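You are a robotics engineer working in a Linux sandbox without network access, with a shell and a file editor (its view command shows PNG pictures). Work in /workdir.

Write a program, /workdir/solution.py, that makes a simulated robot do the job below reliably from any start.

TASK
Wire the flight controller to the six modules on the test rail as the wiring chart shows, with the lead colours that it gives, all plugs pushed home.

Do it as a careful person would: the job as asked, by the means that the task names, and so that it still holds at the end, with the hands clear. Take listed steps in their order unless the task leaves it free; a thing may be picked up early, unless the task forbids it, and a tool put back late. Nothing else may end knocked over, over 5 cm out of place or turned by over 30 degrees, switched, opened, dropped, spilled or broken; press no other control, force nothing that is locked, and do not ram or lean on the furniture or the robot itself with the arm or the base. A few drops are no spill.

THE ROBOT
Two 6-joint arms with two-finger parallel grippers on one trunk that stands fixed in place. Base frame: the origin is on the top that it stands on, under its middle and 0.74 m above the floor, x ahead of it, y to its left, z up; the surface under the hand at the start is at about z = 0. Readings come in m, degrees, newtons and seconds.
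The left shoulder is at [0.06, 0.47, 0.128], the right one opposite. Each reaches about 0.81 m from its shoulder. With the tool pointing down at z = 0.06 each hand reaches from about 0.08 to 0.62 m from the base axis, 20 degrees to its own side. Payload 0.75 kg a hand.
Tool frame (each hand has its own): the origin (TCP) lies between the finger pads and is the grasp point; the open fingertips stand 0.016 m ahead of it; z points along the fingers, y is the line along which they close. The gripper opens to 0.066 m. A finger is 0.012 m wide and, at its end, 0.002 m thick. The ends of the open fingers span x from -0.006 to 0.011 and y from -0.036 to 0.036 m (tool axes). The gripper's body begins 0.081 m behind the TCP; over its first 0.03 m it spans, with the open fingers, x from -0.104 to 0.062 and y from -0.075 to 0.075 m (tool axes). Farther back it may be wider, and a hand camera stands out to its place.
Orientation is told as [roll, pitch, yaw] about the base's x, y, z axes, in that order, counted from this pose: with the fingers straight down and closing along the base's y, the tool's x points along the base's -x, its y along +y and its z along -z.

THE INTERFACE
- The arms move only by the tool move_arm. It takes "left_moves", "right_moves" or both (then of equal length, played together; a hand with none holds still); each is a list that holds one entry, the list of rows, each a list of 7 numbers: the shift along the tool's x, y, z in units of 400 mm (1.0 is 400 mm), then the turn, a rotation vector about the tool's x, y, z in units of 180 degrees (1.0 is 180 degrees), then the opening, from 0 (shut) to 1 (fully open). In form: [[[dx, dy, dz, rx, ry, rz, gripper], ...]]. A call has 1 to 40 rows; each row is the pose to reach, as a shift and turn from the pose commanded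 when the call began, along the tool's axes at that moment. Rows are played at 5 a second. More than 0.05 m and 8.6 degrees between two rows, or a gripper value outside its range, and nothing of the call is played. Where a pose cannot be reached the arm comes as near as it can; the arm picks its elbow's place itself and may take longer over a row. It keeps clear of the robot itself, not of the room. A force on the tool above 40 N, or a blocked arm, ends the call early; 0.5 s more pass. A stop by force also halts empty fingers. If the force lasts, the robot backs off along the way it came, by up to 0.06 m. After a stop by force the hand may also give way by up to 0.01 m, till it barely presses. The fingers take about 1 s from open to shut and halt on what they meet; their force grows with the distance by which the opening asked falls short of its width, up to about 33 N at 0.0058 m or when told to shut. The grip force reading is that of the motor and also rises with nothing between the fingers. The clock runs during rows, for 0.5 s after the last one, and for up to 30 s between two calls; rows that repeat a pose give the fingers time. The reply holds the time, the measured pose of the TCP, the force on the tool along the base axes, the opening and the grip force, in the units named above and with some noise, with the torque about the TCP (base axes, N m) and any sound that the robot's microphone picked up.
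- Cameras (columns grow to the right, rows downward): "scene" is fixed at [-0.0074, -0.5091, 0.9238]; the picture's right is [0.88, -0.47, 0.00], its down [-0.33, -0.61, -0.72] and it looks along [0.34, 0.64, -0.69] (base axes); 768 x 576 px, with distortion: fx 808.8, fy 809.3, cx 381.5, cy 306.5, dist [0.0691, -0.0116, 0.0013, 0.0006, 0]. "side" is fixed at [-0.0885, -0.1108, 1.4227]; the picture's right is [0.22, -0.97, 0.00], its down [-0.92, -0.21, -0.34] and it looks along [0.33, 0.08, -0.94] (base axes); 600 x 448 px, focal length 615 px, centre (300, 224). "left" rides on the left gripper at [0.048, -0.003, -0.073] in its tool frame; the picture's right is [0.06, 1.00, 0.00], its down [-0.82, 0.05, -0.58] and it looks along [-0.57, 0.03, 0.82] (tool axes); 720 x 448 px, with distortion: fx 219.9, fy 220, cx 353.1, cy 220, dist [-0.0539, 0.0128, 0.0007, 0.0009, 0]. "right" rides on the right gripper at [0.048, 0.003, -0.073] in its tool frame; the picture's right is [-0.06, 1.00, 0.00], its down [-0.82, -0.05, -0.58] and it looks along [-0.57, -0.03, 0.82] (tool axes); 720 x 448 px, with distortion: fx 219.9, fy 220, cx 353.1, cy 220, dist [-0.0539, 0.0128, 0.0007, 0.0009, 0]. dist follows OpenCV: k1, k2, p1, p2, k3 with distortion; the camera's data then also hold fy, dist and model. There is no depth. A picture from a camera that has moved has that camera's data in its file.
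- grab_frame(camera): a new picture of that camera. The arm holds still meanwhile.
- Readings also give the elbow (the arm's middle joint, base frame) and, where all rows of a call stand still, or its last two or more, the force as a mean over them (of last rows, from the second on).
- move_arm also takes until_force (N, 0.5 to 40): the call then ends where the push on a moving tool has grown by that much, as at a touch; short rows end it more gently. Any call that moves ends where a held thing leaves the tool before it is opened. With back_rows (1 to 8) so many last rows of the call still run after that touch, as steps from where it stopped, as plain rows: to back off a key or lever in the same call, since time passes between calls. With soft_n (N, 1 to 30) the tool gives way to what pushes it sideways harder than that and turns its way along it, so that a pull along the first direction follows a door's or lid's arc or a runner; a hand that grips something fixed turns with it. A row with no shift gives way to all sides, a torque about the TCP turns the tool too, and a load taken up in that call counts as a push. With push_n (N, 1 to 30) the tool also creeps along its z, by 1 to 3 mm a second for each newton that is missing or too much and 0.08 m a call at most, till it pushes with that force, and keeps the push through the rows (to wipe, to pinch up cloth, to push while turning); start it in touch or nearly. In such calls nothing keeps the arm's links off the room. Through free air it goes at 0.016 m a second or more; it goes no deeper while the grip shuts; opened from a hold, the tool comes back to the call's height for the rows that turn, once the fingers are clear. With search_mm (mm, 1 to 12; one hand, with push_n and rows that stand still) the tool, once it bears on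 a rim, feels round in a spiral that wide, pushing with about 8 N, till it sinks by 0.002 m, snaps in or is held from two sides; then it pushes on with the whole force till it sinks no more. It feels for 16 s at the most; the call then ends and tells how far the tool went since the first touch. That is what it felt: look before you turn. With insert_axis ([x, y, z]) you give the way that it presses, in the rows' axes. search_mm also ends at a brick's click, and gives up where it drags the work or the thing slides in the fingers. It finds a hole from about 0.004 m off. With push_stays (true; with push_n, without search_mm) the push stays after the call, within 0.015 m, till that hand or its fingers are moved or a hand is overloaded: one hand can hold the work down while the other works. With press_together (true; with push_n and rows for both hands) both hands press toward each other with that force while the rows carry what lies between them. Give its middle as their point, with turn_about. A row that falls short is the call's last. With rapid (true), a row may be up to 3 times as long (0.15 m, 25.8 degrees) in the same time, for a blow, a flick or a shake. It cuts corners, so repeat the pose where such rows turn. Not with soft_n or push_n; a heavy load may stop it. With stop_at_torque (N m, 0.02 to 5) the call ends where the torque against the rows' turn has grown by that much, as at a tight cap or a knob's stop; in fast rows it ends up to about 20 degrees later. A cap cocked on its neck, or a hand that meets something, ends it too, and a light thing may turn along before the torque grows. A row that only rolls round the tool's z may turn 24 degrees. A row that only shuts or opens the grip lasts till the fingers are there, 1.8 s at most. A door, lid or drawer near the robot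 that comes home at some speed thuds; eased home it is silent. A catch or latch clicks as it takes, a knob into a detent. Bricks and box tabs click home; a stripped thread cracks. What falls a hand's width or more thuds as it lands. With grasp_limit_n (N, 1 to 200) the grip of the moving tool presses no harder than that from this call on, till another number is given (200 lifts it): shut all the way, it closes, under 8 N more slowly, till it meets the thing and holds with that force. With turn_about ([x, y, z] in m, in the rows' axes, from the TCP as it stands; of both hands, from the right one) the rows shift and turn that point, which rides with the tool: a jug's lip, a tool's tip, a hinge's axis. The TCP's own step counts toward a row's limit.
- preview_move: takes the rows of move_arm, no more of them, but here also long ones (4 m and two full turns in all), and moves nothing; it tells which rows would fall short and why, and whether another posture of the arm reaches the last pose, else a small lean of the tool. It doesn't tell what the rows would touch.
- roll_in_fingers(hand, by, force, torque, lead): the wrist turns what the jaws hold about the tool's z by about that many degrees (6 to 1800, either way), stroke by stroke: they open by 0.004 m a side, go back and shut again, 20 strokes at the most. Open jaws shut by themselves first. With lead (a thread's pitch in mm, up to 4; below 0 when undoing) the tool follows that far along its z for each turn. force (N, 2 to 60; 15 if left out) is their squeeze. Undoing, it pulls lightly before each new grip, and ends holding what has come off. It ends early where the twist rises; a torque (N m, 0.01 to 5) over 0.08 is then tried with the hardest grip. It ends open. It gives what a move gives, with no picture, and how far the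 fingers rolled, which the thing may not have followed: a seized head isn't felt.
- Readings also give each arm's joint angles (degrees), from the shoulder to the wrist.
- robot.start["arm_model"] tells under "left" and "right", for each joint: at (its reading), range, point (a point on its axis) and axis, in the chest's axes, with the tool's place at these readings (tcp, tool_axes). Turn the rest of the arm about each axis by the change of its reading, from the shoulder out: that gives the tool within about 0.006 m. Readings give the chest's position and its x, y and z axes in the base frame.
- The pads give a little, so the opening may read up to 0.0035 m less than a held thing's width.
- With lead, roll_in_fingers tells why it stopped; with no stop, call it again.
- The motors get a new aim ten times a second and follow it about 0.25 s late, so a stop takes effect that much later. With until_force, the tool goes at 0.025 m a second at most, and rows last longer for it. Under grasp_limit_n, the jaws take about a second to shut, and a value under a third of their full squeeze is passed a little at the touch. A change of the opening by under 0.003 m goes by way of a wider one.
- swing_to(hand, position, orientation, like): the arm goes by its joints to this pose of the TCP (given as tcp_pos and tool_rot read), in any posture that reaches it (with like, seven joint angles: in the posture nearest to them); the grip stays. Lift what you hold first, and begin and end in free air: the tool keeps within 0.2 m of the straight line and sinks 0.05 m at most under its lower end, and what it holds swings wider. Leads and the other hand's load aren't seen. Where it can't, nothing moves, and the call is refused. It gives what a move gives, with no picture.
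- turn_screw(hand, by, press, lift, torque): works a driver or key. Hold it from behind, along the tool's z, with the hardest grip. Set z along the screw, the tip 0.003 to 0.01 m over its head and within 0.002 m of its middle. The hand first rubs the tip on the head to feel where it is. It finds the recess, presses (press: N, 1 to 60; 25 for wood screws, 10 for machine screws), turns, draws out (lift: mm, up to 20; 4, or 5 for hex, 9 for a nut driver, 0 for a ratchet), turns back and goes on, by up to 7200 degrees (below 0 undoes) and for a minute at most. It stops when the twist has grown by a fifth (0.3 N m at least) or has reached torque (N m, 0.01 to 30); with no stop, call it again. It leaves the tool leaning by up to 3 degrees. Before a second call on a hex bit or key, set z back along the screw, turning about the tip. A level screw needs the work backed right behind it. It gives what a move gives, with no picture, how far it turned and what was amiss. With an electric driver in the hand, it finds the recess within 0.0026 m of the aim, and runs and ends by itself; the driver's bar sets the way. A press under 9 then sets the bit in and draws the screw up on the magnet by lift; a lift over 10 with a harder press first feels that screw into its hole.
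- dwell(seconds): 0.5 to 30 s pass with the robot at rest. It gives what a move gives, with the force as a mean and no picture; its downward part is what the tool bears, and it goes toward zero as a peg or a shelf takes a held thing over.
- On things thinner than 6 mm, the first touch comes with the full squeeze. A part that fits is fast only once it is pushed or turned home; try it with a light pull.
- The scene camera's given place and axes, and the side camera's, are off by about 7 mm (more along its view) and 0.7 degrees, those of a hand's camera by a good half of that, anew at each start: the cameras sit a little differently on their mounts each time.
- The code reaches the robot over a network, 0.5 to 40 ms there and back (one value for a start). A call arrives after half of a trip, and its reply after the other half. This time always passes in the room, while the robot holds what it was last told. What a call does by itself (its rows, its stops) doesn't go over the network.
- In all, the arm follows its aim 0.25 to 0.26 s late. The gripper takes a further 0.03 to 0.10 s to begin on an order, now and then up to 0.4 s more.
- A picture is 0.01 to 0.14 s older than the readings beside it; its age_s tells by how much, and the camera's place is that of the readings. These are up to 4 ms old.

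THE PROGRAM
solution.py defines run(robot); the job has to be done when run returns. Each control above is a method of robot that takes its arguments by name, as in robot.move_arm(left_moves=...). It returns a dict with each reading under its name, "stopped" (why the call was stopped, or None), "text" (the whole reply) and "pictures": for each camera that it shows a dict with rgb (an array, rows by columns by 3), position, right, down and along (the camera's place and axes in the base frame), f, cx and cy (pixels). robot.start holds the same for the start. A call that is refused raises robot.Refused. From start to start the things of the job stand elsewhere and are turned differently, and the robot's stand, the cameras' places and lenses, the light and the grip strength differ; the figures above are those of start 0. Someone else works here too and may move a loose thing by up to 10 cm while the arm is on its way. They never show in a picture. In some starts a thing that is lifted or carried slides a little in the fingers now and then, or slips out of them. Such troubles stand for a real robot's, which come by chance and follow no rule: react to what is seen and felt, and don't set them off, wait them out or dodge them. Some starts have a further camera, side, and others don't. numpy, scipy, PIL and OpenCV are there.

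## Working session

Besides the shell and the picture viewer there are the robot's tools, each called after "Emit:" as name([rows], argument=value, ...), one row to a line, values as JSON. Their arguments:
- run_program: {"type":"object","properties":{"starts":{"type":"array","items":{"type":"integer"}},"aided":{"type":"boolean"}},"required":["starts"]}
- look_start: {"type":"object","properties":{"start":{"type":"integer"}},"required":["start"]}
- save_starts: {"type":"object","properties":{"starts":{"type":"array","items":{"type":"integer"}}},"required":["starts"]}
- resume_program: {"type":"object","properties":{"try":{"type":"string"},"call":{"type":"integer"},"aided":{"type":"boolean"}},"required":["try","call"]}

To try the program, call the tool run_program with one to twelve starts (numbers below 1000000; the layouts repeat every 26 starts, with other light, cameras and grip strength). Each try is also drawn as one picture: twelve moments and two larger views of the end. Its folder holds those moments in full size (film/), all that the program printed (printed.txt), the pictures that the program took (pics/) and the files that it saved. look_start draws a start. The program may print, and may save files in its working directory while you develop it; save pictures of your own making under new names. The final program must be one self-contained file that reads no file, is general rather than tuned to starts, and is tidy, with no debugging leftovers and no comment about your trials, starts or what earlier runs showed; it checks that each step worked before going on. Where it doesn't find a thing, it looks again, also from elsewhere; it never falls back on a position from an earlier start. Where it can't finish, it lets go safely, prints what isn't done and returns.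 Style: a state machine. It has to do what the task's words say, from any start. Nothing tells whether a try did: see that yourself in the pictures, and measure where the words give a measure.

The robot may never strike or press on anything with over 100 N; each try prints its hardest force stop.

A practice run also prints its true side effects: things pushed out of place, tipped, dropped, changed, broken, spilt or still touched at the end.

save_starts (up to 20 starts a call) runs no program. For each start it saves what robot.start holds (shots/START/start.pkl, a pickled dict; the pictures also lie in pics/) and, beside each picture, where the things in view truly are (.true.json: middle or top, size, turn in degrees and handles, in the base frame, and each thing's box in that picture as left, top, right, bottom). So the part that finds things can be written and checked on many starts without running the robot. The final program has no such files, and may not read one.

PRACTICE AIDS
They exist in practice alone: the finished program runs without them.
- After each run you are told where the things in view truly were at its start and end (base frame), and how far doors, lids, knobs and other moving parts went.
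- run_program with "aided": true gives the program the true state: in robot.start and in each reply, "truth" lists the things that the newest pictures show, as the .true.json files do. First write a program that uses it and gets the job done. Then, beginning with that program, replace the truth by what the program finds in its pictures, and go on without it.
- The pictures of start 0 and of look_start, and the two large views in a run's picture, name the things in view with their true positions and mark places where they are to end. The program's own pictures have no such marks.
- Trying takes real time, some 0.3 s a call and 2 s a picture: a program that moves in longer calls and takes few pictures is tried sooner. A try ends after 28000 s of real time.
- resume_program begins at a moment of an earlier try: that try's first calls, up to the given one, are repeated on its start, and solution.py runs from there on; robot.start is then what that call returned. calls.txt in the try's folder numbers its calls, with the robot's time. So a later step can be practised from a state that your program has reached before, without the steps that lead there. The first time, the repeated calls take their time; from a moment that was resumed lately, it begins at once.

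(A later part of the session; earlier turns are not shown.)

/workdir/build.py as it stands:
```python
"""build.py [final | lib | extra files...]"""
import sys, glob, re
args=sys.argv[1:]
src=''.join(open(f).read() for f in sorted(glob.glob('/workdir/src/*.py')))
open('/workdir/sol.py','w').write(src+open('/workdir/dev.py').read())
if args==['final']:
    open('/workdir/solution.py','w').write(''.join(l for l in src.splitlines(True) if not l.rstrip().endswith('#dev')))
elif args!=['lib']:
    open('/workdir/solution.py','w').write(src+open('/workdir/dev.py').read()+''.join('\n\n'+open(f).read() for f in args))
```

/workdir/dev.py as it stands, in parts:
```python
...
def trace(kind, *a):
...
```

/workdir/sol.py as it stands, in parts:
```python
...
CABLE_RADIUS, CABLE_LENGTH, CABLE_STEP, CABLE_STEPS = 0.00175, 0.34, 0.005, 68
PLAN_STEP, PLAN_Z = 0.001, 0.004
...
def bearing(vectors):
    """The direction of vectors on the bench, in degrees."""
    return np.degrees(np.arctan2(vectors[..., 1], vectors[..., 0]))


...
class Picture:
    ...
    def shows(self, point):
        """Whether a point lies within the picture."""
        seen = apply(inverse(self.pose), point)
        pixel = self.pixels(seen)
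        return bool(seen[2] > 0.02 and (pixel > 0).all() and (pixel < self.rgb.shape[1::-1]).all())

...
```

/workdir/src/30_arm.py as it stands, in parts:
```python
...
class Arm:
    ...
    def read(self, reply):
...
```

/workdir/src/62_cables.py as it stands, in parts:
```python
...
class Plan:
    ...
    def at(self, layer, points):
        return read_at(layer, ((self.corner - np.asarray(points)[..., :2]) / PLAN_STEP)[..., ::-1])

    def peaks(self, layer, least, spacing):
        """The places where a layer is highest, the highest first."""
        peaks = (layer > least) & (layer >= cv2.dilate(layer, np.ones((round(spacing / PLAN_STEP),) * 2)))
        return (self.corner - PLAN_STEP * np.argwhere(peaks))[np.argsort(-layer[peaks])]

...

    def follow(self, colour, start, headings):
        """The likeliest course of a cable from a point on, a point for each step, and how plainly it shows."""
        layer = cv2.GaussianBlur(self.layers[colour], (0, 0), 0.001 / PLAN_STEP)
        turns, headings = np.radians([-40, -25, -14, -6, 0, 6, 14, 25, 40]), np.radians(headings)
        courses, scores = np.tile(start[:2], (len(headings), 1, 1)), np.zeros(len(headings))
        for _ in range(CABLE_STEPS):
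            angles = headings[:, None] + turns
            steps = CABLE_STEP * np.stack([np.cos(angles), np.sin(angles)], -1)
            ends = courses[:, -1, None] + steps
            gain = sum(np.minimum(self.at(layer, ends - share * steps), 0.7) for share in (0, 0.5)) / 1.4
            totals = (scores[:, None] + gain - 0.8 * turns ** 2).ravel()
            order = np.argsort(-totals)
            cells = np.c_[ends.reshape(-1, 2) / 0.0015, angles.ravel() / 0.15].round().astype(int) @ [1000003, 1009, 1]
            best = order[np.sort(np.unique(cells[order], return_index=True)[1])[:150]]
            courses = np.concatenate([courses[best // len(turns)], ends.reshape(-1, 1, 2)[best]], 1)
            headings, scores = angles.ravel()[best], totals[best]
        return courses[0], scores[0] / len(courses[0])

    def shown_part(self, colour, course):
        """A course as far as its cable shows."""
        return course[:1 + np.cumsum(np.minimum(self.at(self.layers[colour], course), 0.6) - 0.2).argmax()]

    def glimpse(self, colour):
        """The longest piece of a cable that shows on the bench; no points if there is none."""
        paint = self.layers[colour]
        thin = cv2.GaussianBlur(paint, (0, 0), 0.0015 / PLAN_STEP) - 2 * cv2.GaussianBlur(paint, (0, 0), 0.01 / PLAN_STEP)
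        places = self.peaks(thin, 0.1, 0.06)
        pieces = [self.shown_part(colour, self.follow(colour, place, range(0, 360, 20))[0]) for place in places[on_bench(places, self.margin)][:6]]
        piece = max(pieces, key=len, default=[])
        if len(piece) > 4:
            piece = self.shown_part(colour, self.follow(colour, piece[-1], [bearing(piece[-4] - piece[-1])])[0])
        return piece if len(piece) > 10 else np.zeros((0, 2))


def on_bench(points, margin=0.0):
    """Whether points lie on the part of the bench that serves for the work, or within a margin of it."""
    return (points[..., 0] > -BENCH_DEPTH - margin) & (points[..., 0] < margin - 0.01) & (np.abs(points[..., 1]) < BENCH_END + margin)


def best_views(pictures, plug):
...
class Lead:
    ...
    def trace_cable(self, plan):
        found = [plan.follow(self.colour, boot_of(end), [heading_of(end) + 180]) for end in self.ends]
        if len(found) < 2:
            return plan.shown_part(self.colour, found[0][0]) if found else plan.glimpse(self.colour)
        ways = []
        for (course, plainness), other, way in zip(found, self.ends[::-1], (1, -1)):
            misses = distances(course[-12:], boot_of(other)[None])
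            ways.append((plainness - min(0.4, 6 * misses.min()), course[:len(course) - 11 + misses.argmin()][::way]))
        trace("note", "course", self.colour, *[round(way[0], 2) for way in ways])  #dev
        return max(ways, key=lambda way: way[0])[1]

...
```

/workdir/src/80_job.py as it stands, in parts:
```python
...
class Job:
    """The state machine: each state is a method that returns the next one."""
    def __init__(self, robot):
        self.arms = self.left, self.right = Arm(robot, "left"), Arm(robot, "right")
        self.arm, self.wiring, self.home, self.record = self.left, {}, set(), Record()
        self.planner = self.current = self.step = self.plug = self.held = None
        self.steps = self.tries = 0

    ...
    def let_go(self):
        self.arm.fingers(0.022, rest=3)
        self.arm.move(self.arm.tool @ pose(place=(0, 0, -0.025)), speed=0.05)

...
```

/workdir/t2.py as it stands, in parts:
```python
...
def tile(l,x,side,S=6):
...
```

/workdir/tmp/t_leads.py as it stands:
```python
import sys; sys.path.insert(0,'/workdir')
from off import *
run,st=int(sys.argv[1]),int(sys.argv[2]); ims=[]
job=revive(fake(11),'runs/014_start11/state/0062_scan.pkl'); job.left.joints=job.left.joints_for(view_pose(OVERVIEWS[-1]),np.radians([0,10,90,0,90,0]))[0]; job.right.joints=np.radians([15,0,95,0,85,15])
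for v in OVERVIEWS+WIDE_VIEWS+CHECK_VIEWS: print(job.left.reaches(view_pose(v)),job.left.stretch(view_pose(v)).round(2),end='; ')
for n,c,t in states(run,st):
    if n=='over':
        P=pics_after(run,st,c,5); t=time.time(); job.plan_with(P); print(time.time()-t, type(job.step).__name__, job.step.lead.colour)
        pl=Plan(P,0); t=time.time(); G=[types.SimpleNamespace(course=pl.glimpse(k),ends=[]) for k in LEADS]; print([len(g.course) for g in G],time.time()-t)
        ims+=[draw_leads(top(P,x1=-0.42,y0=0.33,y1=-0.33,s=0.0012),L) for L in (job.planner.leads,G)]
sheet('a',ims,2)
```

View /workdir/tmp/a.png

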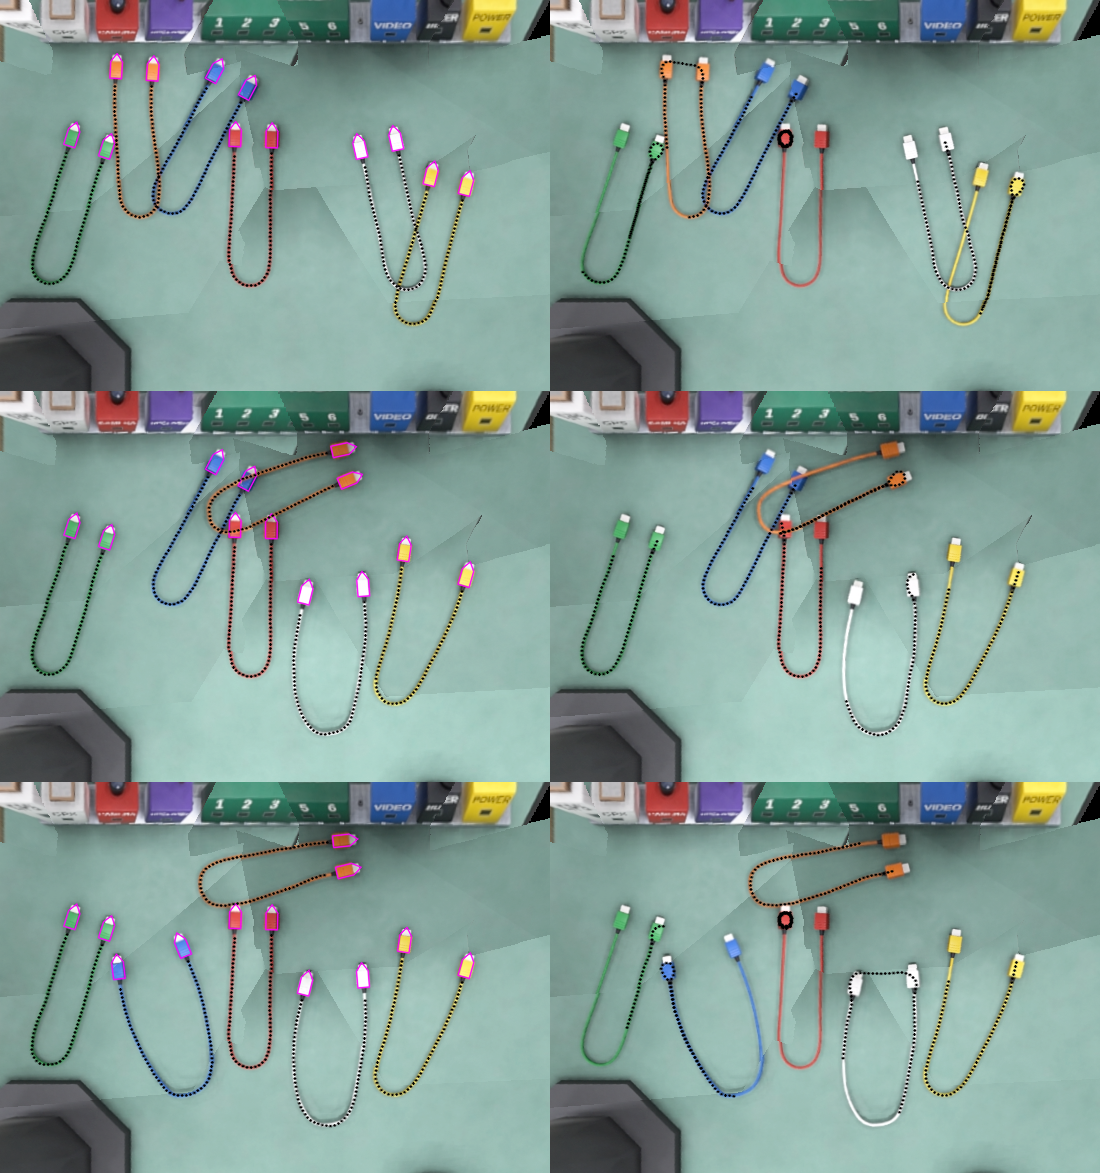

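```bash
cd /workdir && python3 - <<'E'
f='src/62_cables.py'
s=open(f).read()
a=s.index('    def follow(self'); b=s.index('def on_bench')
s=s[:a]+'''    def follow(self, colour, start, headings):
        """The likeliest course of a cable from a point on, a point for each step, and how plainly each step shows."""
        layer = cv2.GaussianBlur(self.layers[colour], (0, 0), 0.001 / PLAN_STEP)
        turns, headings = np.radians([-40, -25, -14, -6, 0, 6, 14, 25, 40]), np.radians(headings)
        courses, gains = np.tile(start[:2], (len(headings), 1, 1)), np.zeros((len(headings), 1))
        for _ in range(CABLE_STEPS):
            angles = headings[:, None] + turns
            steps = CABLE_STEP * np.stack([np.cos(angles), np.sin(angles)], -1)
            ends = courses[:, -1, None] + steps
            gain = sum(np.minimum(self.at(layer, ends - share * steps), 0.7) for share in (0, 0.5)) / 1.4 - 0.8 * turns ** 2
            order = np.argsort(-(gains.sum(1)[:, None] + gain).ravel())
            cells = np.c_[ends.reshape(-1, 2) / 0.0015, angles.ravel() / 0.15].round().astype(int) @ [1000003, 1009, 1]
            best = order[np.sort(np.unique(cells[order], return_index=True)[1])[:150]]
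            courses, ends = courses[best // len(turns)], ends.reshape(-1, 1, 2)[best]
            again = ((courses - ends) ** 2).sum(2).min(1) < 0.0035 ** 2
            courses, headings = np.concatenate([courses, ends], 1), angles.ravel()[best]
            gains = np.c_[gains[best // len(turns)], np.where(again, -0.2, gain.ravel()[best])]
        best = gains.sum(1).argmax()
        return courses[best], gains[best]

    def glimpse(self, colour):
        """The longest piece of a cable that shows on the bench; no points if there is none."""
        thin = cv2.morphologyEx(self.layers[colour], cv2.MORPH_TOPHAT, np.ones((7, 7)))
        places = self.peaks(cv2.GaussianBlur(thin, (0, 0), 0.002 / PLAN_STEP), 0.15, 0.06)
        pieces = [shown_part(*self.follow(colour, place, range(0, 360, 20))) for place in places[on_bench(places, self.margin)][:6]]
        piece = max(pieces, key=len, default=[])
        if len(piece) > 8:
            piece = shown_part(*self.follow(colour, piece[-4], [bearing(piece[-6] - piece[-4])]))
        return piece if len(piece) > 8 else np.zeros((0, 2))


def shown_part(course, gains):
    """A course as far as its cable shows without a long gap."""
    total = np.cumsum(np.minimum(gains, 0.6) - 0.25)
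    lost = np.flatnonzero(np.maximum.accumulate(total) - total > 1.6)
    return course[:1 + total[:lost[0] if len(lost) else None].argmax()]


'''+s[b:]
s=s.replace("plan.shown_part(self.colour, found[0][0])","shown_part(*found[0])")
s=s.replace("for (course, plainness), other, way in","for (course, gains), other, way in").replace("ways.append((plainness - min(","ways.append((gains.mean() - min(")
open(f,'w').write(s)
E
python3 build.py lib; python3 tmp/t_leads.py 16 11 | grep -v plugs | cut -c1-250
```

```text
course white 0.93 0.93
course yellow 0.74 0.75
course red 0.55 0.54
course green 0.95 0.96
course blue 0.88 0.89
course orange 0.88 0.88
options
options white 7.8 Hoist blue; white 6.5 Hoist white; yellow 60.4 Hoist blue; yellow 25.3 Hoist yellow; red 7.3 Hoist blue; red 12.2 Hoist white; green 41.9 Hoist orange; green 16.5 Hoist green; blue 7.4 Hoist orange; blue 15.7 Hoist blue; orange 46.2
10.653137683868408 Hoist white
[69, 69, 69, 69, 69, 69] 3.7616219520568848
course white 0.92 0.92
course yellow 0.72 0.72
course red 0.54 0.53
course green 0.96 0.96
course blue 0.93 0.93
course orange 0.87 0.87
options white 13.9 Hoist blue; white 14.7 Hoist white;
6.923964262008667 Hoist blue
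[69, 69, 69, 69, 69, 69] 3.374204158782959
course white 0.92 0.93
course yellow 0.72 0.72
course red 0.53 0.54
course green 0.95 0.96
course blue 0.93 0.92
course orange 0.86 0.86
options white 12.4 Hoist orange; white 13.3 Hoist white;
5.728787183761597 Hoist orange
[68, 69, 69, 69, 69, 69] 3.2988882064819336
```

View /workdir/tmp/a.png

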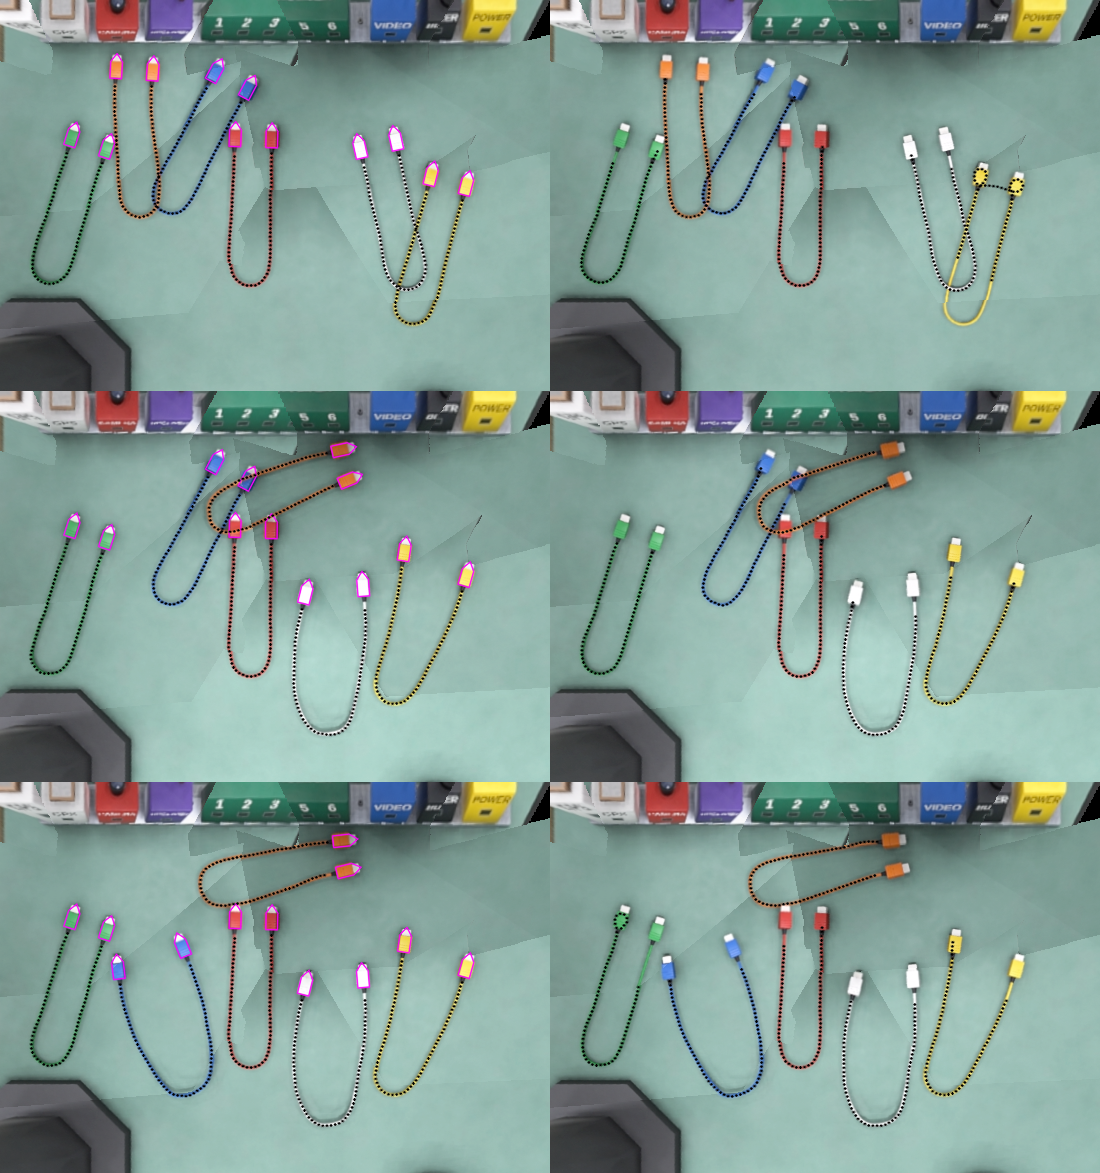

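```bash
cd /workdir && cat >> dev.py <<'E'
def _run(self, state):
    import traceback; faults = 0
    while state:
        trace("state", self, state.__name__)
        try: state = state()
        except Exception:
            faults += 1; trace('note', 'FAULT', traceback.format_exc()); print('FAULT', traceback.format_exc()[-300:])
            if faults > 3 or not self.wiring: raise
            self.let_go(); state = self.scan
Job.run = _run
E
sed -i 's/^        self.steps = self.tries = 0/        self.steps, self.tries, self.crowded = 0, 0, False/' src/80_job.py
python3 build.py && python3 -c "import solution"
```

```text
(no output)
```

Emit:
run_program(starts=[26,28,29,31,33,45])

```text
start 26: the simulator could not run this start; take another

start 28: the program ran to its end; ended at 305 s after 133 calls; force stops 0; side effects: none; picture: runs/017_start28/film.png
truly, at the start (base frame, m): blue signal lead middle [0.274, 0.251, 0.002]; blue signal plug middle [0.377, 0.24, 0.005], turned -108.0 degrees; blue signal plug middle [0.363, 0.198, 0.005], turned -109.0 degrees; yellow signal lead middle [0.323, -0.09, 0.002]; yellow signal plug middle [0.423, -0.062, 0.005], turned -87.0 degrees; yellow signal plug middle [0.425, -0.105, 0.005], turned -87.0 degrees; green signal lead middle [0.34, 0.504, 0.002]; green signal plug middle [0.441, 0.483, 0.005], turned -114.0 degrees; green signal plug middle [0.424, 0.443, 0.005], turned -114.0 degrees; white signal lead middle [0.208, 0.177, 0.002]; white signal plug middle [0.311, 0.192, 0.005], turned -94.0 degrees; white signal plug middle [0.308, 0.148, 0.005], turned -94.0 degrees; orange signal lead middle [0.227, 0.294, 0.003]; orange signal plug middle [0.32, 0.332, 0.005], turned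 -79.0 degrees; orange signal plug middle [0.332, 0.296, 0.005], turned -82.0 degrees; red signal lead middle [0.336, 0.114, 0.002]
truly, at the end (base frame, m): blue signal lead middle [0.274, 0.251, 0.002]; blue signal plug middle [0.377, 0.24, 0.005], turned -108.0 degrees; blue signal plug middle [0.363, 0.198, 0.005], turned -109.0 degrees; yellow signal lead middle [0.323, -0.09, 0.002]; yellow signal plug middle [0.423, -0.062, 0.005], turned -87.0 degrees; yellow signal plug middle [0.425, -0.105, 0.005], turned -87.0 degrees; green signal lead middle [0.34, 0.504, 0.002]; green signal plug middle [0.441, 0.483, 0.005], turned -114.0 degrees; green signal plug middle [0.424, 0.443, 0.005], turned -114.0 degrees; white signal lead middle [0.208, 0.177, 0.002]; white signal plug middle [0.311, 0.192, 0.005], turned -94.0 degrees; white signal plug middle [0.308, 0.148, 0.005], turned -94.0 degrees; orange signal lead middle [0.227, 0.294, 0.003]; orange signal plug middle [0.32, 0.332, 0.005], turned -79.0 degrees; orange signal plug middle [0.332, 0.296, 0.005], turned -82.0 degrees; red signal lead middle [0.336, 0.114, 0.002]
The wiring chart can't be read.
Not wired: the white, yellow, orange, red, green, blue lead(s).

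start 29: the program ran to its end; ended at 2202 s after 1505 calls; force stops 6, the hardest at 49 N; side effects: none; picture: runs/017_start29/film.png
truly, at the start (base frame, m): blue signal lead middle [0.345, 0.241, 0.002]; blue signal plug middle [0.449, 0.245, 0.005], turned -100.0 degrees; blue signal plug middle [0.441, 0.202, 0.005], turned -100.0 degrees; yellow signal lead middle [0.328, 0.001, 0.002]; yellow signal plug middle [0.431, -0.009, 0.005], turned -108.0 degrees; yellow signal plug middle [0.418, -0.051, 0.005], turned -108.0 degrees; green signal lead middle [0.275, 0.463, 0.002]; green signal plug middle [0.376, 0.444, 0.005], turned -113.0 degrees; green signal plug middle [0.359, 0.403, 0.005], turned -113.0 degrees; white signal lead middle [0.304, 0.096, 0.002]; white signal plug middle [0.406, 0.08, 0.005], turned -111.0 degrees; white signal plug middle [0.391, 0.039, 0.005], turned -111.0 degrees; orange signal lead middle [0.349, 0.36, 0.002]; orange signal plug middle [0.451, 0.342, 0.005], turned -112.0 degrees; orange signal plug middle [0.434, 0.302, 0.005], turned -112.0 degrees; red signal lead middle [0.263, 0.187, 0.003]
truly, at the end (base frame, m): blue signal lead middle [0.4, 0.293, 0.017]; blue signal plug middle [0.462, 0.437, 0.022], turned -90.0 degrees; blue signal plug middle [0.462, 0.148, 0.022], turned -90.0 degrees; yellow signal lead middle [0.367, 0.307, 0.01]; yellow signal plug middle [0.462, 0.382, 0.022], turned -90.0 degrees; yellow signal plug middle [0.462, 0.235, 0.022], turned -90.0 degrees; green signal lead middle [0.368, 0.243, 0.014]; green signal plug middle [0.462, 0.177, 0.022], turned 90.0 degrees; green signal plug middle [0.462, 0.327, 0.022], turned 90.0 degrees; white signal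 lead middle [0.376, 0.16, 0.009]; white signal plug middle [0.462, 0.264, 0.022], turned -90.0 degrees; white signal plug middle [0.462, 0.057, 0.022], turned -90.0 degrees; orange signal lead middle [0.183, 0.1, 0.006]; orange signal plug middle [0.289, 0.156, 0.005], turned -87.0 degrees; orange signal plug middle [0.273, 0.04, 0.005], turned -98.0 degrees; red signal lead middle [0.388, 0.078, 0.011]
orange lead: its plug didn't go in
yellow lead: the fingers didn't get its cable alone
yellow lead: the fingers didn't get its cable alone
orange lead: the fingers didn't get its plug squarely
orange lead: the fingers didn't get its plug squarely
orange lead: the fingers didn't get its plug squarely
orange lead: the fingers didn't get its plug squarely
orange lead: the fingers didn't get its plug squarely
orange lead: the fingers didn't get its plug squarely
orange lead: the fingers didn't get its plug squarely
orange lead: the fingers didn't get its plug squarely
orange lead: the fingers didn't get its plug squarely
yellow lead: the fingers didn't get its plug squarely
yellow lead: the fingers didn't get its cable alone
yellow lead: the fingers didn't get its cable alone
blue lead: its cable isn't where it was
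blue lead: its cable isn't where it was
blue lead: its cable isn't where it was
blue lead: the fingers didn't get its cable alone
blue lead: the fingers didn't get its cable alone
blue lead: the fingers didn't get its cable alone
blue lead: the fingers didn't get its cable alone
blue lead: its cable isn't where it was
blue lead: the fingers didn't get its cable alone
Not wired: the orange lead(s).

start 31: the program ran to its end; ended at 1541 s after 1115 calls; force stops 1, the hardest at 40 N; side effects: none; picture: runs/017_start31/film.png
truly, at the start (base frame, m): blue signal lead middle [0.29, 0.254, 0.002]; blue signal plug middle [0.394, 0.254, 0.005], turned -102.0 degrees; blue signal plug middle [0.385, 0.211, 0.005], turned -102.0 degrees; yellow signal lead middle [0.271, -0.023, 0.002]; yellow signal plug middle [0.374, -0.04, 0.005], turned -112.0 degrees; yellow signal plug middle [0.357, -0.081, 0.005], turned -112.0 degrees; green signal lead middle [0.285, 0.442, 0.003]; green signal plug middle [0.384, 0.468, 0.005], turned -82.0 degrees; green signal plug middle [0.387, 0.428, 0.005], turned -86.0 degrees; white signal lead middle [0.29, 0.062, 0.002]; white signal plug middle [0.393, 0.067, 0.005], turned -99.0 degrees; white signal plug middle [0.386, 0.024, 0.005], turned -99.0 degrees; orange signal lead middle [0.342, 0.384, 0.002]; orange signal plug middle [0.445, 0.377, 0.005], turned -106.0 degrees; orange signal plug middle [0.434, 0.334, 0.005], turned -106.0 degrees; red signal lead middle [0.346, 0.17, 0.002]
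truly, at the end (base frame, m): blue signal lead middle [0.399, 0.292, 0.018]; blue signal plug middle [0.462, 0.437, 0.022], turned -90.0 degrees; blue signal plug middle [0.462, 0.148, 0.023], turned -91.0 degrees; yellow signal lead middle [0.367, 0.31, 0.009]; yellow signal plug middle [0.462, 0.382, 0.022], turned -90.0 degrees; yellow signal plug middle [0.462, 0.235, 0.022], turned -90.0 degrees; green signal lead middle [0.367, 0.251, 0.012]; green signal plug middle [0.462, 0.327, 0.022], turned -90.0 degrees; green signal plug middle [0.462, 0.177, 0.022], turned -90.0 degrees; white signal lead middle [0.374, 0.163, 0.013]; white signal plug middle [0.462, 0.264, 0.022], turned -90.0 degrees; white signal plug middle [0.462, 0.058, 0.022], turned -92.0 degrees; orange signal lead middle [0.365, 0.061, 0.009]; orange signal plug middle [0.462, 0.119, 0.022], turned -90.0 degrees; orange signal plug middle [0.461, 0.002, 0.022], turned -91.0 degrees; red signal lead middle [0.389, 0.073, 0.012]
white lead: the fingers didn't get its cable alone
white lead: its plug didn't go in
green lead: its plug didn't go in
blue lead: its cable isn't where it was
blue lead: the fingers didn't get its cable alone
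All six leads are wired.

start 33: the simulator could not run this start; take another

start 45: the program crashed; ended at 111 s after 62 calls; force stops 0; side effects: none; picture: runs/017_start45/film.png
truly, at the start (base frame, m): blue signal lead middle [0.287, 0.246, 0.002]; blue signal plug middle [0.39, 0.255, 0.005], turned -97.0 degrees; blue signal plug middle [0.384, 0.211, 0.005], turned -97.0 degrees; yellow signal lead middle [0.268, 0.025, 0.004]; yellow signal plug middle [0.371, -0.002, 0.005], turned -119.0 degrees; yellow signal plug middle [0.347, -0.039, 0.005], turned -117.0 degrees; green signal lead middle [0.265, 0.411, 0.002]; green signal plug middle [0.354, 0.462, 0.005], turned -68.0 degrees; green signal plug middle [0.361, 0.442, 0.005], turned -66.0 degrees; white signal lead middle [0.336, -0.001, 0.002]; white signal plug middle [0.437, 0.023, 0.005], turned -89.0 degrees; white signal plug middle [0.437, -0.021, 0.005], turned -89.0 degrees; orange signal lead middle [0.343, 0.365, 0.002]; orange signal plug middle [0.444, 0.387, 0.005], turned -91.0 degrees; orange signal plug middle [0.445, 0.343, 0.005], turned -91.0 degrees; red signal lead middle [0.266, 0.076, 0.003]
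truly, at the end (base frame, m): blue signal lead middle [0.287, 0.246, 0.002]; blue signal plug middle [0.39, 0.255, 0.005], turned -97.0 degrees; blue signal plug middle [0.384, 0.211, 0.005], turned -97.0 degrees; yellow signal lead middle [0.268, 0.025, 0.004]; yellow signal plug middle [0.371, -0.002, 0.005], turned -119.0 degrees; yellow signal plug middle [0.347, -0.039, 0.005], turned -117.0 degrees; green signal lead middle [0.265, 0.411, 0.002]; green signal plug middle [0.354, 0.462, 0.005], turned -68.0 degrees; green signal plug middle [0.361, 0.442, 0.005], turned -66.0 degrees; white signal lead middle [0.336, -0.001, 0.002]; white signal plug middle [0.437, 0.023, 0.005], turned -89.0 degrees; white signal plug middle [0.437, -0.021, 0.005], turned -89.0 degrees; orange signal lead middle [0.343, 0.365, 0.002]; orange signal plug middle [0.444, 0.387, 0.005], turned -91.0 degrees; orange signal plug middle [0.445, 0.343, 0.005], turned -91.0 degrees; red signal lead middle [0.266, 0.076, 0.003]
    return arr[_make_along_axis_idx(arr_shape, indices, axis)]
           ~~~^^^^^^^^^^^^^^^^^^^^^^^^^^^^^^^^^^^^^^^^^^^^^^^^
IndexError: index 0 is out of bounds for axis 0 with size 0

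Traceback (most recent call last):
  File "solution.py", line 1799, in run
    job.run(job.survey)
    ~~~~~~~^^^^^^^^^^^^
  File "solution.py", line 1881, in _run
    try: state = state()
                 ~~~~~^^
  File "solution.py", line 1623, in survey
    self.wiring = self.wiring or read_chart(arm) or {}
                                 ~~~~~~~~~~^^^^^
  File "solution.py", line 1085, in read_chart
    modules = [usual_colour(mosaic([picture for picture in near if abs(picture.pose[1, 3] - y) < 0.12],
                            ~~~~~~^^^^^^^^^^^^^^^^^^^^^^^^^^^^^^^^^^^^^^^^^^^^^^^^^^^^^^^^^^^^^^^^^^^^^
  File "solution.py", line 1015, in mosaic
    return np.where(count > 0, np.take_along_axis(stack, np.maximum(count[None] - 1, 0) // 2, 0)[0], np.nan)
                               ~~~~~~~~~~~~~~~~~~^^^^^^^^^^^^^^^^^^^^^^^^^^^^^^^^^^^^^^^^^^^^^^^
IndexError: index 0 is out of bounds for axis 0 with size 0
```

```bash
cd /workdir; ls runs | tail; for s in 28 45; do grep -E "^# " runs/017_start$s/log.txt | cut -c1-200 | head -30; done; for s in 29 31; do tail -2 runs/017_start$s/log.txt | cut -c1-200; done; ls runs/017_start26 runs/017_start33; wc -l solution.py
```

```text
014_start15
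014_start20
015_start11
016_start11
017_start26
017_start28
017_start29
017_start31
017_start33
017_start45
# calibrate left 8 pics 1534 obs med 0.137 dq [ 0.   -0.32  0.37 -1.07 -1.34 -0.01  0.32  0.18  0.08] [2.7 3.3 6.9]
# controller 0.8086501955986023 [ 0.47561842  0.19620069 -0.        ]
# calibrate left 17 pics 3090 obs med 0.181 dq [-0.   -0.42  0.38 -1.07 -1.39 -0.02  0.19  0.2   0.14] [2.1 3.9 6.7]
# rail left 148 seen 41 near 41 good rms [0.32 0.44] frame [ 0.4768  0.1958  0.0023  0.0005 -0.0058  0.0064]
# colours [1.070632  0.9904762 0.9381625] (-0.069378585+0.02644319j)
# band [array([ 131,  152,   28,  211, 5204], dtype=int32), array([ 170,  152,   28,  211, 5280], dtype=int32)]
# calibrate right 7 pics 1056 obs med 0.142 dq [-0.    0.47  0.24 -2.39  0.34  0.64 -0.35  0.2   0.18] [-1.1  3.1  1.6]
# controller 0.6569618582725525 [ 0.48667181  0.19063446 -0.01      ]
# calibrate right 13 pics 2345 obs med 0.166 dq [-0.    0.41  0.12 -2.44  0.44  0.63 -0.37  0.2   0.18] [-1.1  3.   1.3]
# rail right 77 seen 25 near 25 good rms [0.17 0.29] frame [ 0.4774  0.1853 -0.0018  0.0012  0.0061 -0.0145]
# colours [1.0677165  0.998077   0.93374425] (-0.066933334+0.029998278j)
# band [array([ 135,  153,   23,  176, 3644], dtype=int32), array([ 173,  154,   25,  206, 4425], dtype=int32)]
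# calibrate left 25 pics 5049 obs med 0.201 dq [-0.   -0.42  0.42 -1.04 -1.38 -0.01  0.16  0.2   0.14] [2.2 3.8 6.8]
# controller 0.8079054355621338 [0.47648504 0.1958972  0.002     ]
# calibrate left 34 pics 6371 obs med 0.224 dq [-0.   -0.41  0.41 -1.04 -1.39 -0.07  0.18  0.24  0.11] [1.9 3.7 6.9]
# rail left 278 seen 84 near 84 good rms [0.26 0.39] frame [ 0.4767  0.1958  0.0017  0.0003 -0.0043  0.0062]
# colours [1.0706897  0.99040306 0.9381271 ] (-0.07282823+0.026539458j)
# band [array([ 170,  151,   28,  212, 5386], dtype=int32), array([ 131,  152,   28,  210, 5176], dtype=int32)]
# calibrate left 42 pics 8120 obs med 0.209 dq [-0.   -0.42  0.42 -1.03 -1.39 -0.02  0.18  0.2   0.15] [1.9 4.  6.8]
# controller 0.8133773803710938 [0.47720081 0.19524613 0.002     ]
# calibrate left 51 pics 10087 obs med 0.211 dq [-0.   -0.43  0.44 -1.03 -1.39 -0.08  0.19  0.23  0.11] [1.8 4.1 6.8]
# rail left 407 seen 125 near 125 good rms [0.24 0.34] frame [ 0.4767  0.1957  0.0021  0.0002 -0.0052  0.0062]
# colours [1.0707237  0.99038464 0.9380952 ] (-0.06907451+0.026017578j)
# band [array([ 131,  152,   28,  211, 5272], dtype=int32), array([ 170,  152,   28,  211, 5394], dtype=int32)]
# END 0 {} {}
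# calibrate left 8 pics 1605 obs med 0.139 dq [-0.   -0.1  -0.58 -2.41  0.81 -2.57  0.04 -0.34 -0.1 ] [-1.1 -2.  -4.3]
# controller 0.8026317358016968 [0.47605051 0.19875678 0.005     ]
# calibrate left 17 pics 3178 obs med 0.182 dq [-0.   -0.15 -0.54 -2.43  0.79 -2.58  0.01 -0.27 -0.11] [-0.9 -2.7 -3.6]
# rail left 140 seen 47 near 47 good rms [0.35 0.41] frame [ 0.4758  0.1991  0.0059 -0.0025 -0.0126  0.013 ]
# colours [0.9834711 0.9972752 1.0181564] (-0.073678106+0.022814086j)
# band [array([ 100,  152,   28,  211, 5175], dtype=int32), array([ 140,  153,   27,  210, 5121], dtype=int32)]
# calibrate right 7 pics 795 obs med 0.134 dq [ 0.    0.25  0.12  1.92 -1.06  2.53  0.47 -0.19  0.04] [-4.1 -0.1 -4.6]
# controller 0.5736162066459656 [ 0.46311067  0.16571385 -0.002     ]
# calibrate right 13 pics 2213 obs med 0.200 dq [-0.   -0.12  0.27  1.82 -1.05  2.71  0.38 -0.16  0.04] [-4.6 -1.7 -5.1]
# rail right 57 seen 20 near 20 good rms [0.71 0.19] frame [ 0.4679  0.1971 -0.0031 -0.0049 -0.0004  0.0026]
# colours [1.0390244 0.990566  0.9683544] (-0.0694997+0.02663779j)
# band [array([ 146,  153,   22,  157, 3088], dtype=int32)]
# FAULT Traceback (most recent call last):
1505 mv l n11 [-201.3  270.1  219.9] [-0.9 -0.8 -0.8] e[0.6 0.6 2.6] F[ 2.3 -0.1 -0.3] op65.5 sq0.0  stops so far: 6, the hardest at 49 N
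# END 73 {'blue': 4, 'red': 1, 'yellow': 3, 'orange': 4, 'green': 2} {'orange': 10, 'yellow': 5, 'blue': 9}
1115 mv l n11 [-192.5  279.2  219. ] [-1.2 -1.4  0.4] e[-0.1  0.5  6.1] F[ 1.8 -0.2 -0.7] op66.0 sq0.1  stops so far: 1, the hardest at 40 N
# END 33 {'white': 2, 'orange': 1, 'yellow': 1, 'blue': 2, 'green': 2} {'white': 2, 'green': 1, 'blue': 2}
runs/017_start26:
leads.txt
log.txt
pics
pk
printed.txt
solution.py
state
steps

runs/017_start33:
leads.txt
log.txt
pics
pk
printed.txt
solution.py
state
steps
1886 solution.py
```

View /workdir/runs/017_start31/film.png

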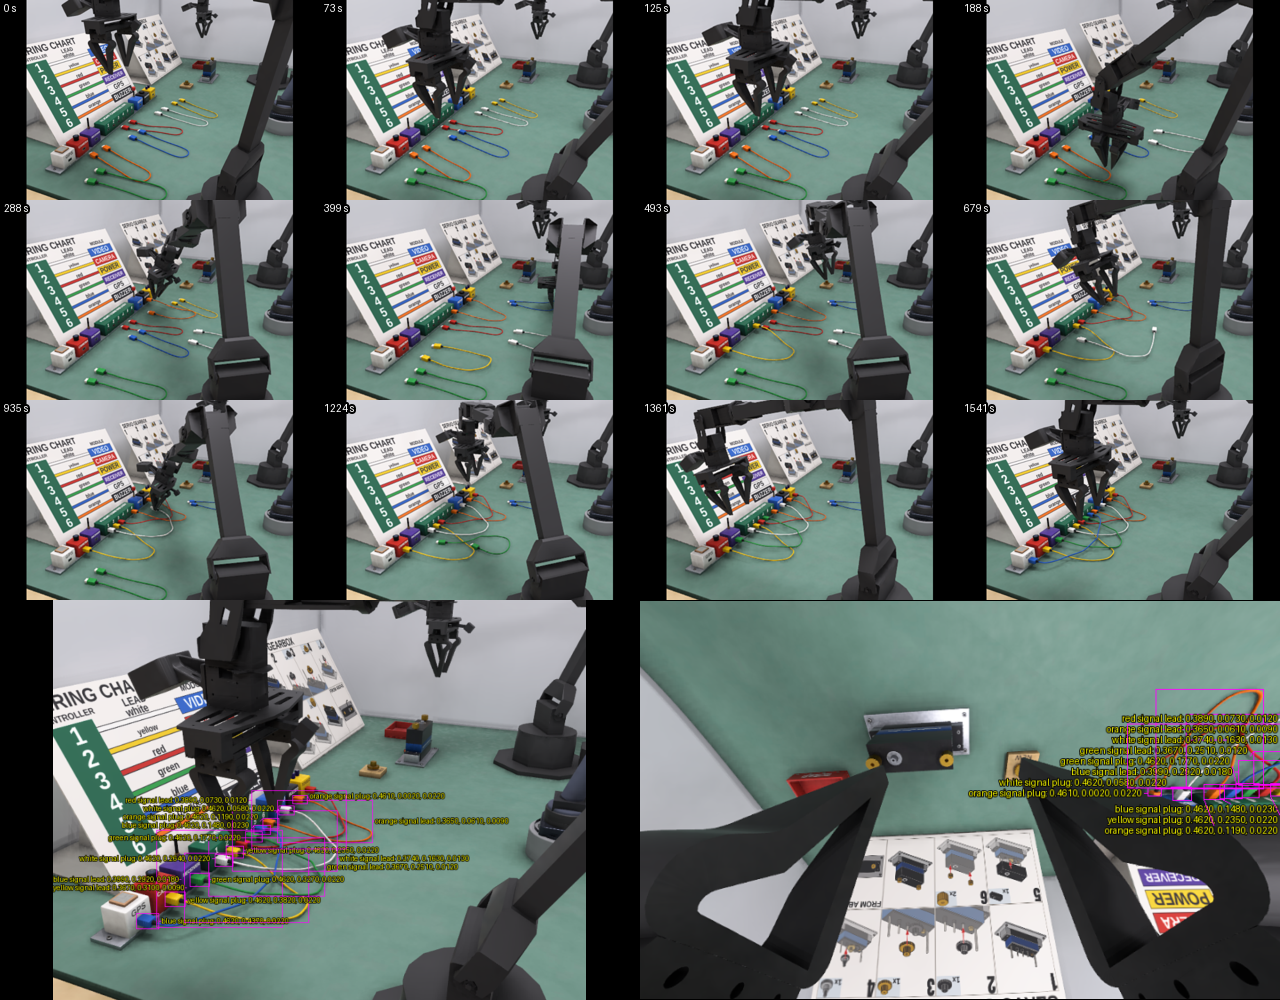

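```bash
cd /workdir && for s in 26 33; do echo == $s; cat runs/017_start$s/printed.txt | tail -5; grep "^==" runs/017_start$s/log.txt | tail -2; tail -8 runs/017_start$s/log.txt | cut -c1-260; ls -la --time-style=full-iso runs/017_start$s/log.txt; done; for s in 28 29 31 45; do ls -la --time-style=full-iso runs/017_start$s/log.txt runs/017_start$s/solution.py | cut -c30-; grep "^==" runs/017_start$s/log.txt | tail -1; done; df -h /workdir | tail -1; du -sh runs/017*; free -m; nproc
```

```text
== 26
green lead: the fingers didn't get its plug squarely
green lead: the fingers didn't get its plug squarely
green lead: the fingers didn't get its plug squarely
green lead: the fingers didn't get its cable alone
green lead: the fingers didn't get its cable alone
== hoist call 2045 t 4770
== scan call 2050 t 4787
2051 mv l n2 [-228.2   97.   108.2] [-5.8 -1.2 93.4] e[-14.6  -5.1   2.7] F[-0.3 -1.1 -2.6] op21.2 sq0.0  stops so far: 2, the hardest at 40 N
2052 mv l n15 [-41.6 194.9 172.3] [-1.4 12.9  0.7] e[-10.2  -7.8 -12.7] F[-5.7  1.4 -1.6] op65.7 sq0.0  stops so far: 2, the hardest at 40 N
2053 pic left
2054 mv l n7 [-58.  -94.2 156.7] [0.8 0.6 0.6] e[-15.4  -7.9 -12.6] F[-6.5  6.4 -2.8] op65.7 sq0.1  stops so far: 2, the hardest at 40 N
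2055 pic left
2056 mv l n4 [-158.7 -144.3  162.3] [ 0.7 12.9  0.7] e[-18.4  -5.9  -6.8] F[-4.   6.6 -2.1] op65.7 sq0.1  stops so far: 2, the hardest at 40 N
2057 pic left
2058 mv l n4 [-237.5  -34.   167.2] [ 1.2 23.   1.4] e[-17.3  -4.6   1.4] F[ 4.  -6.3 -0.3] op65.7 sq0.0  stops so far: 2, the hardest at 40 N
-rw-r--r-- 1 agent agent 308227 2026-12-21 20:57:12.352457593 +0000 runs/017_start26/log.txt
== 33
yellow lead: its cable isn't where it was
yellow lead: its cable isn't where it was
yellow lead: its cable isn't where it was
yellow lead: its cable isn't where it was
Not wired: the yellow lead(s).
== check call 1456 t 4677
== finish call 1468 t 4745
# verify blue 4 -0.5 0.97
# verify blue 6 -0.4 0.96
# verify orange 5 -0.5 0.96
# verify orange 10 0.3 0.97
== finish call 1468 t 4745
1469 mv l n2 [  37.1 -115.6  105.2] [  1.2 -32.   -6.5] e[-37.4 -38.1   5. ] F[-0.1  0.9 -3.4] op65.7 sq0.0  stops so far: 2, the hardest at 41 N
1470 mv l n11 [-197.6  303.3  216.3] [-2.  -1.9  4.8] e[ -1.2 -22.7   4.2] F[2.4 0.9 1.3] op65.7 sq0.1  stops so far: 2, the hardest at 41 N
# END 76 {'green': 1, 'red': 2, 'orange': 2, 'white': 2, 'yellow': 9} {'red': 2, 'orange': 1, 'yellow': 10}
-rw-r--r-- 1 agent agent 168587 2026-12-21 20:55:53.928454890 +0000 runs/017_start33/log.txt
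4 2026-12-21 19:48:53.148316316 +0000 runs/017_start28/log.txt
6 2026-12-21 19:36:43.329770174 +0000 runs/017_start28/solution.py
== finish call 132 t 711
88 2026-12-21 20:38:12.148639456 +0000 runs/017_start29/log.txt
96 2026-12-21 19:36:42.447622052 +0000 runs/017_start29/solution.py
== finish call 1503 t 3683
72 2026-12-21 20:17:14.652374958 +0000 runs/017_start31/log.txt
96 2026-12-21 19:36:39.634878156 +0000 runs/017_start31/solution.py
== finish call 1113 t 2429
1 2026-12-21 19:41:49.964301732 +0000 runs/017_start45/log.txt
6 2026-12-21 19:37:05.928155624 +0000 runs/017_start45/solution.py
== survey call 0 t 0
/dev/vda        252G  4.0G   78G   5% /
568M	runs/017_start26
55M	runs/017_start28
359M	runs/017_start29
239M	runs/017_start31
397M	runs/017_start33
30M	runs/017_start45
               total        used        free      shared  buff/cache   available
Mem:            3987         367        3226          13         628        3620
Swap:              0           0           0
2
```

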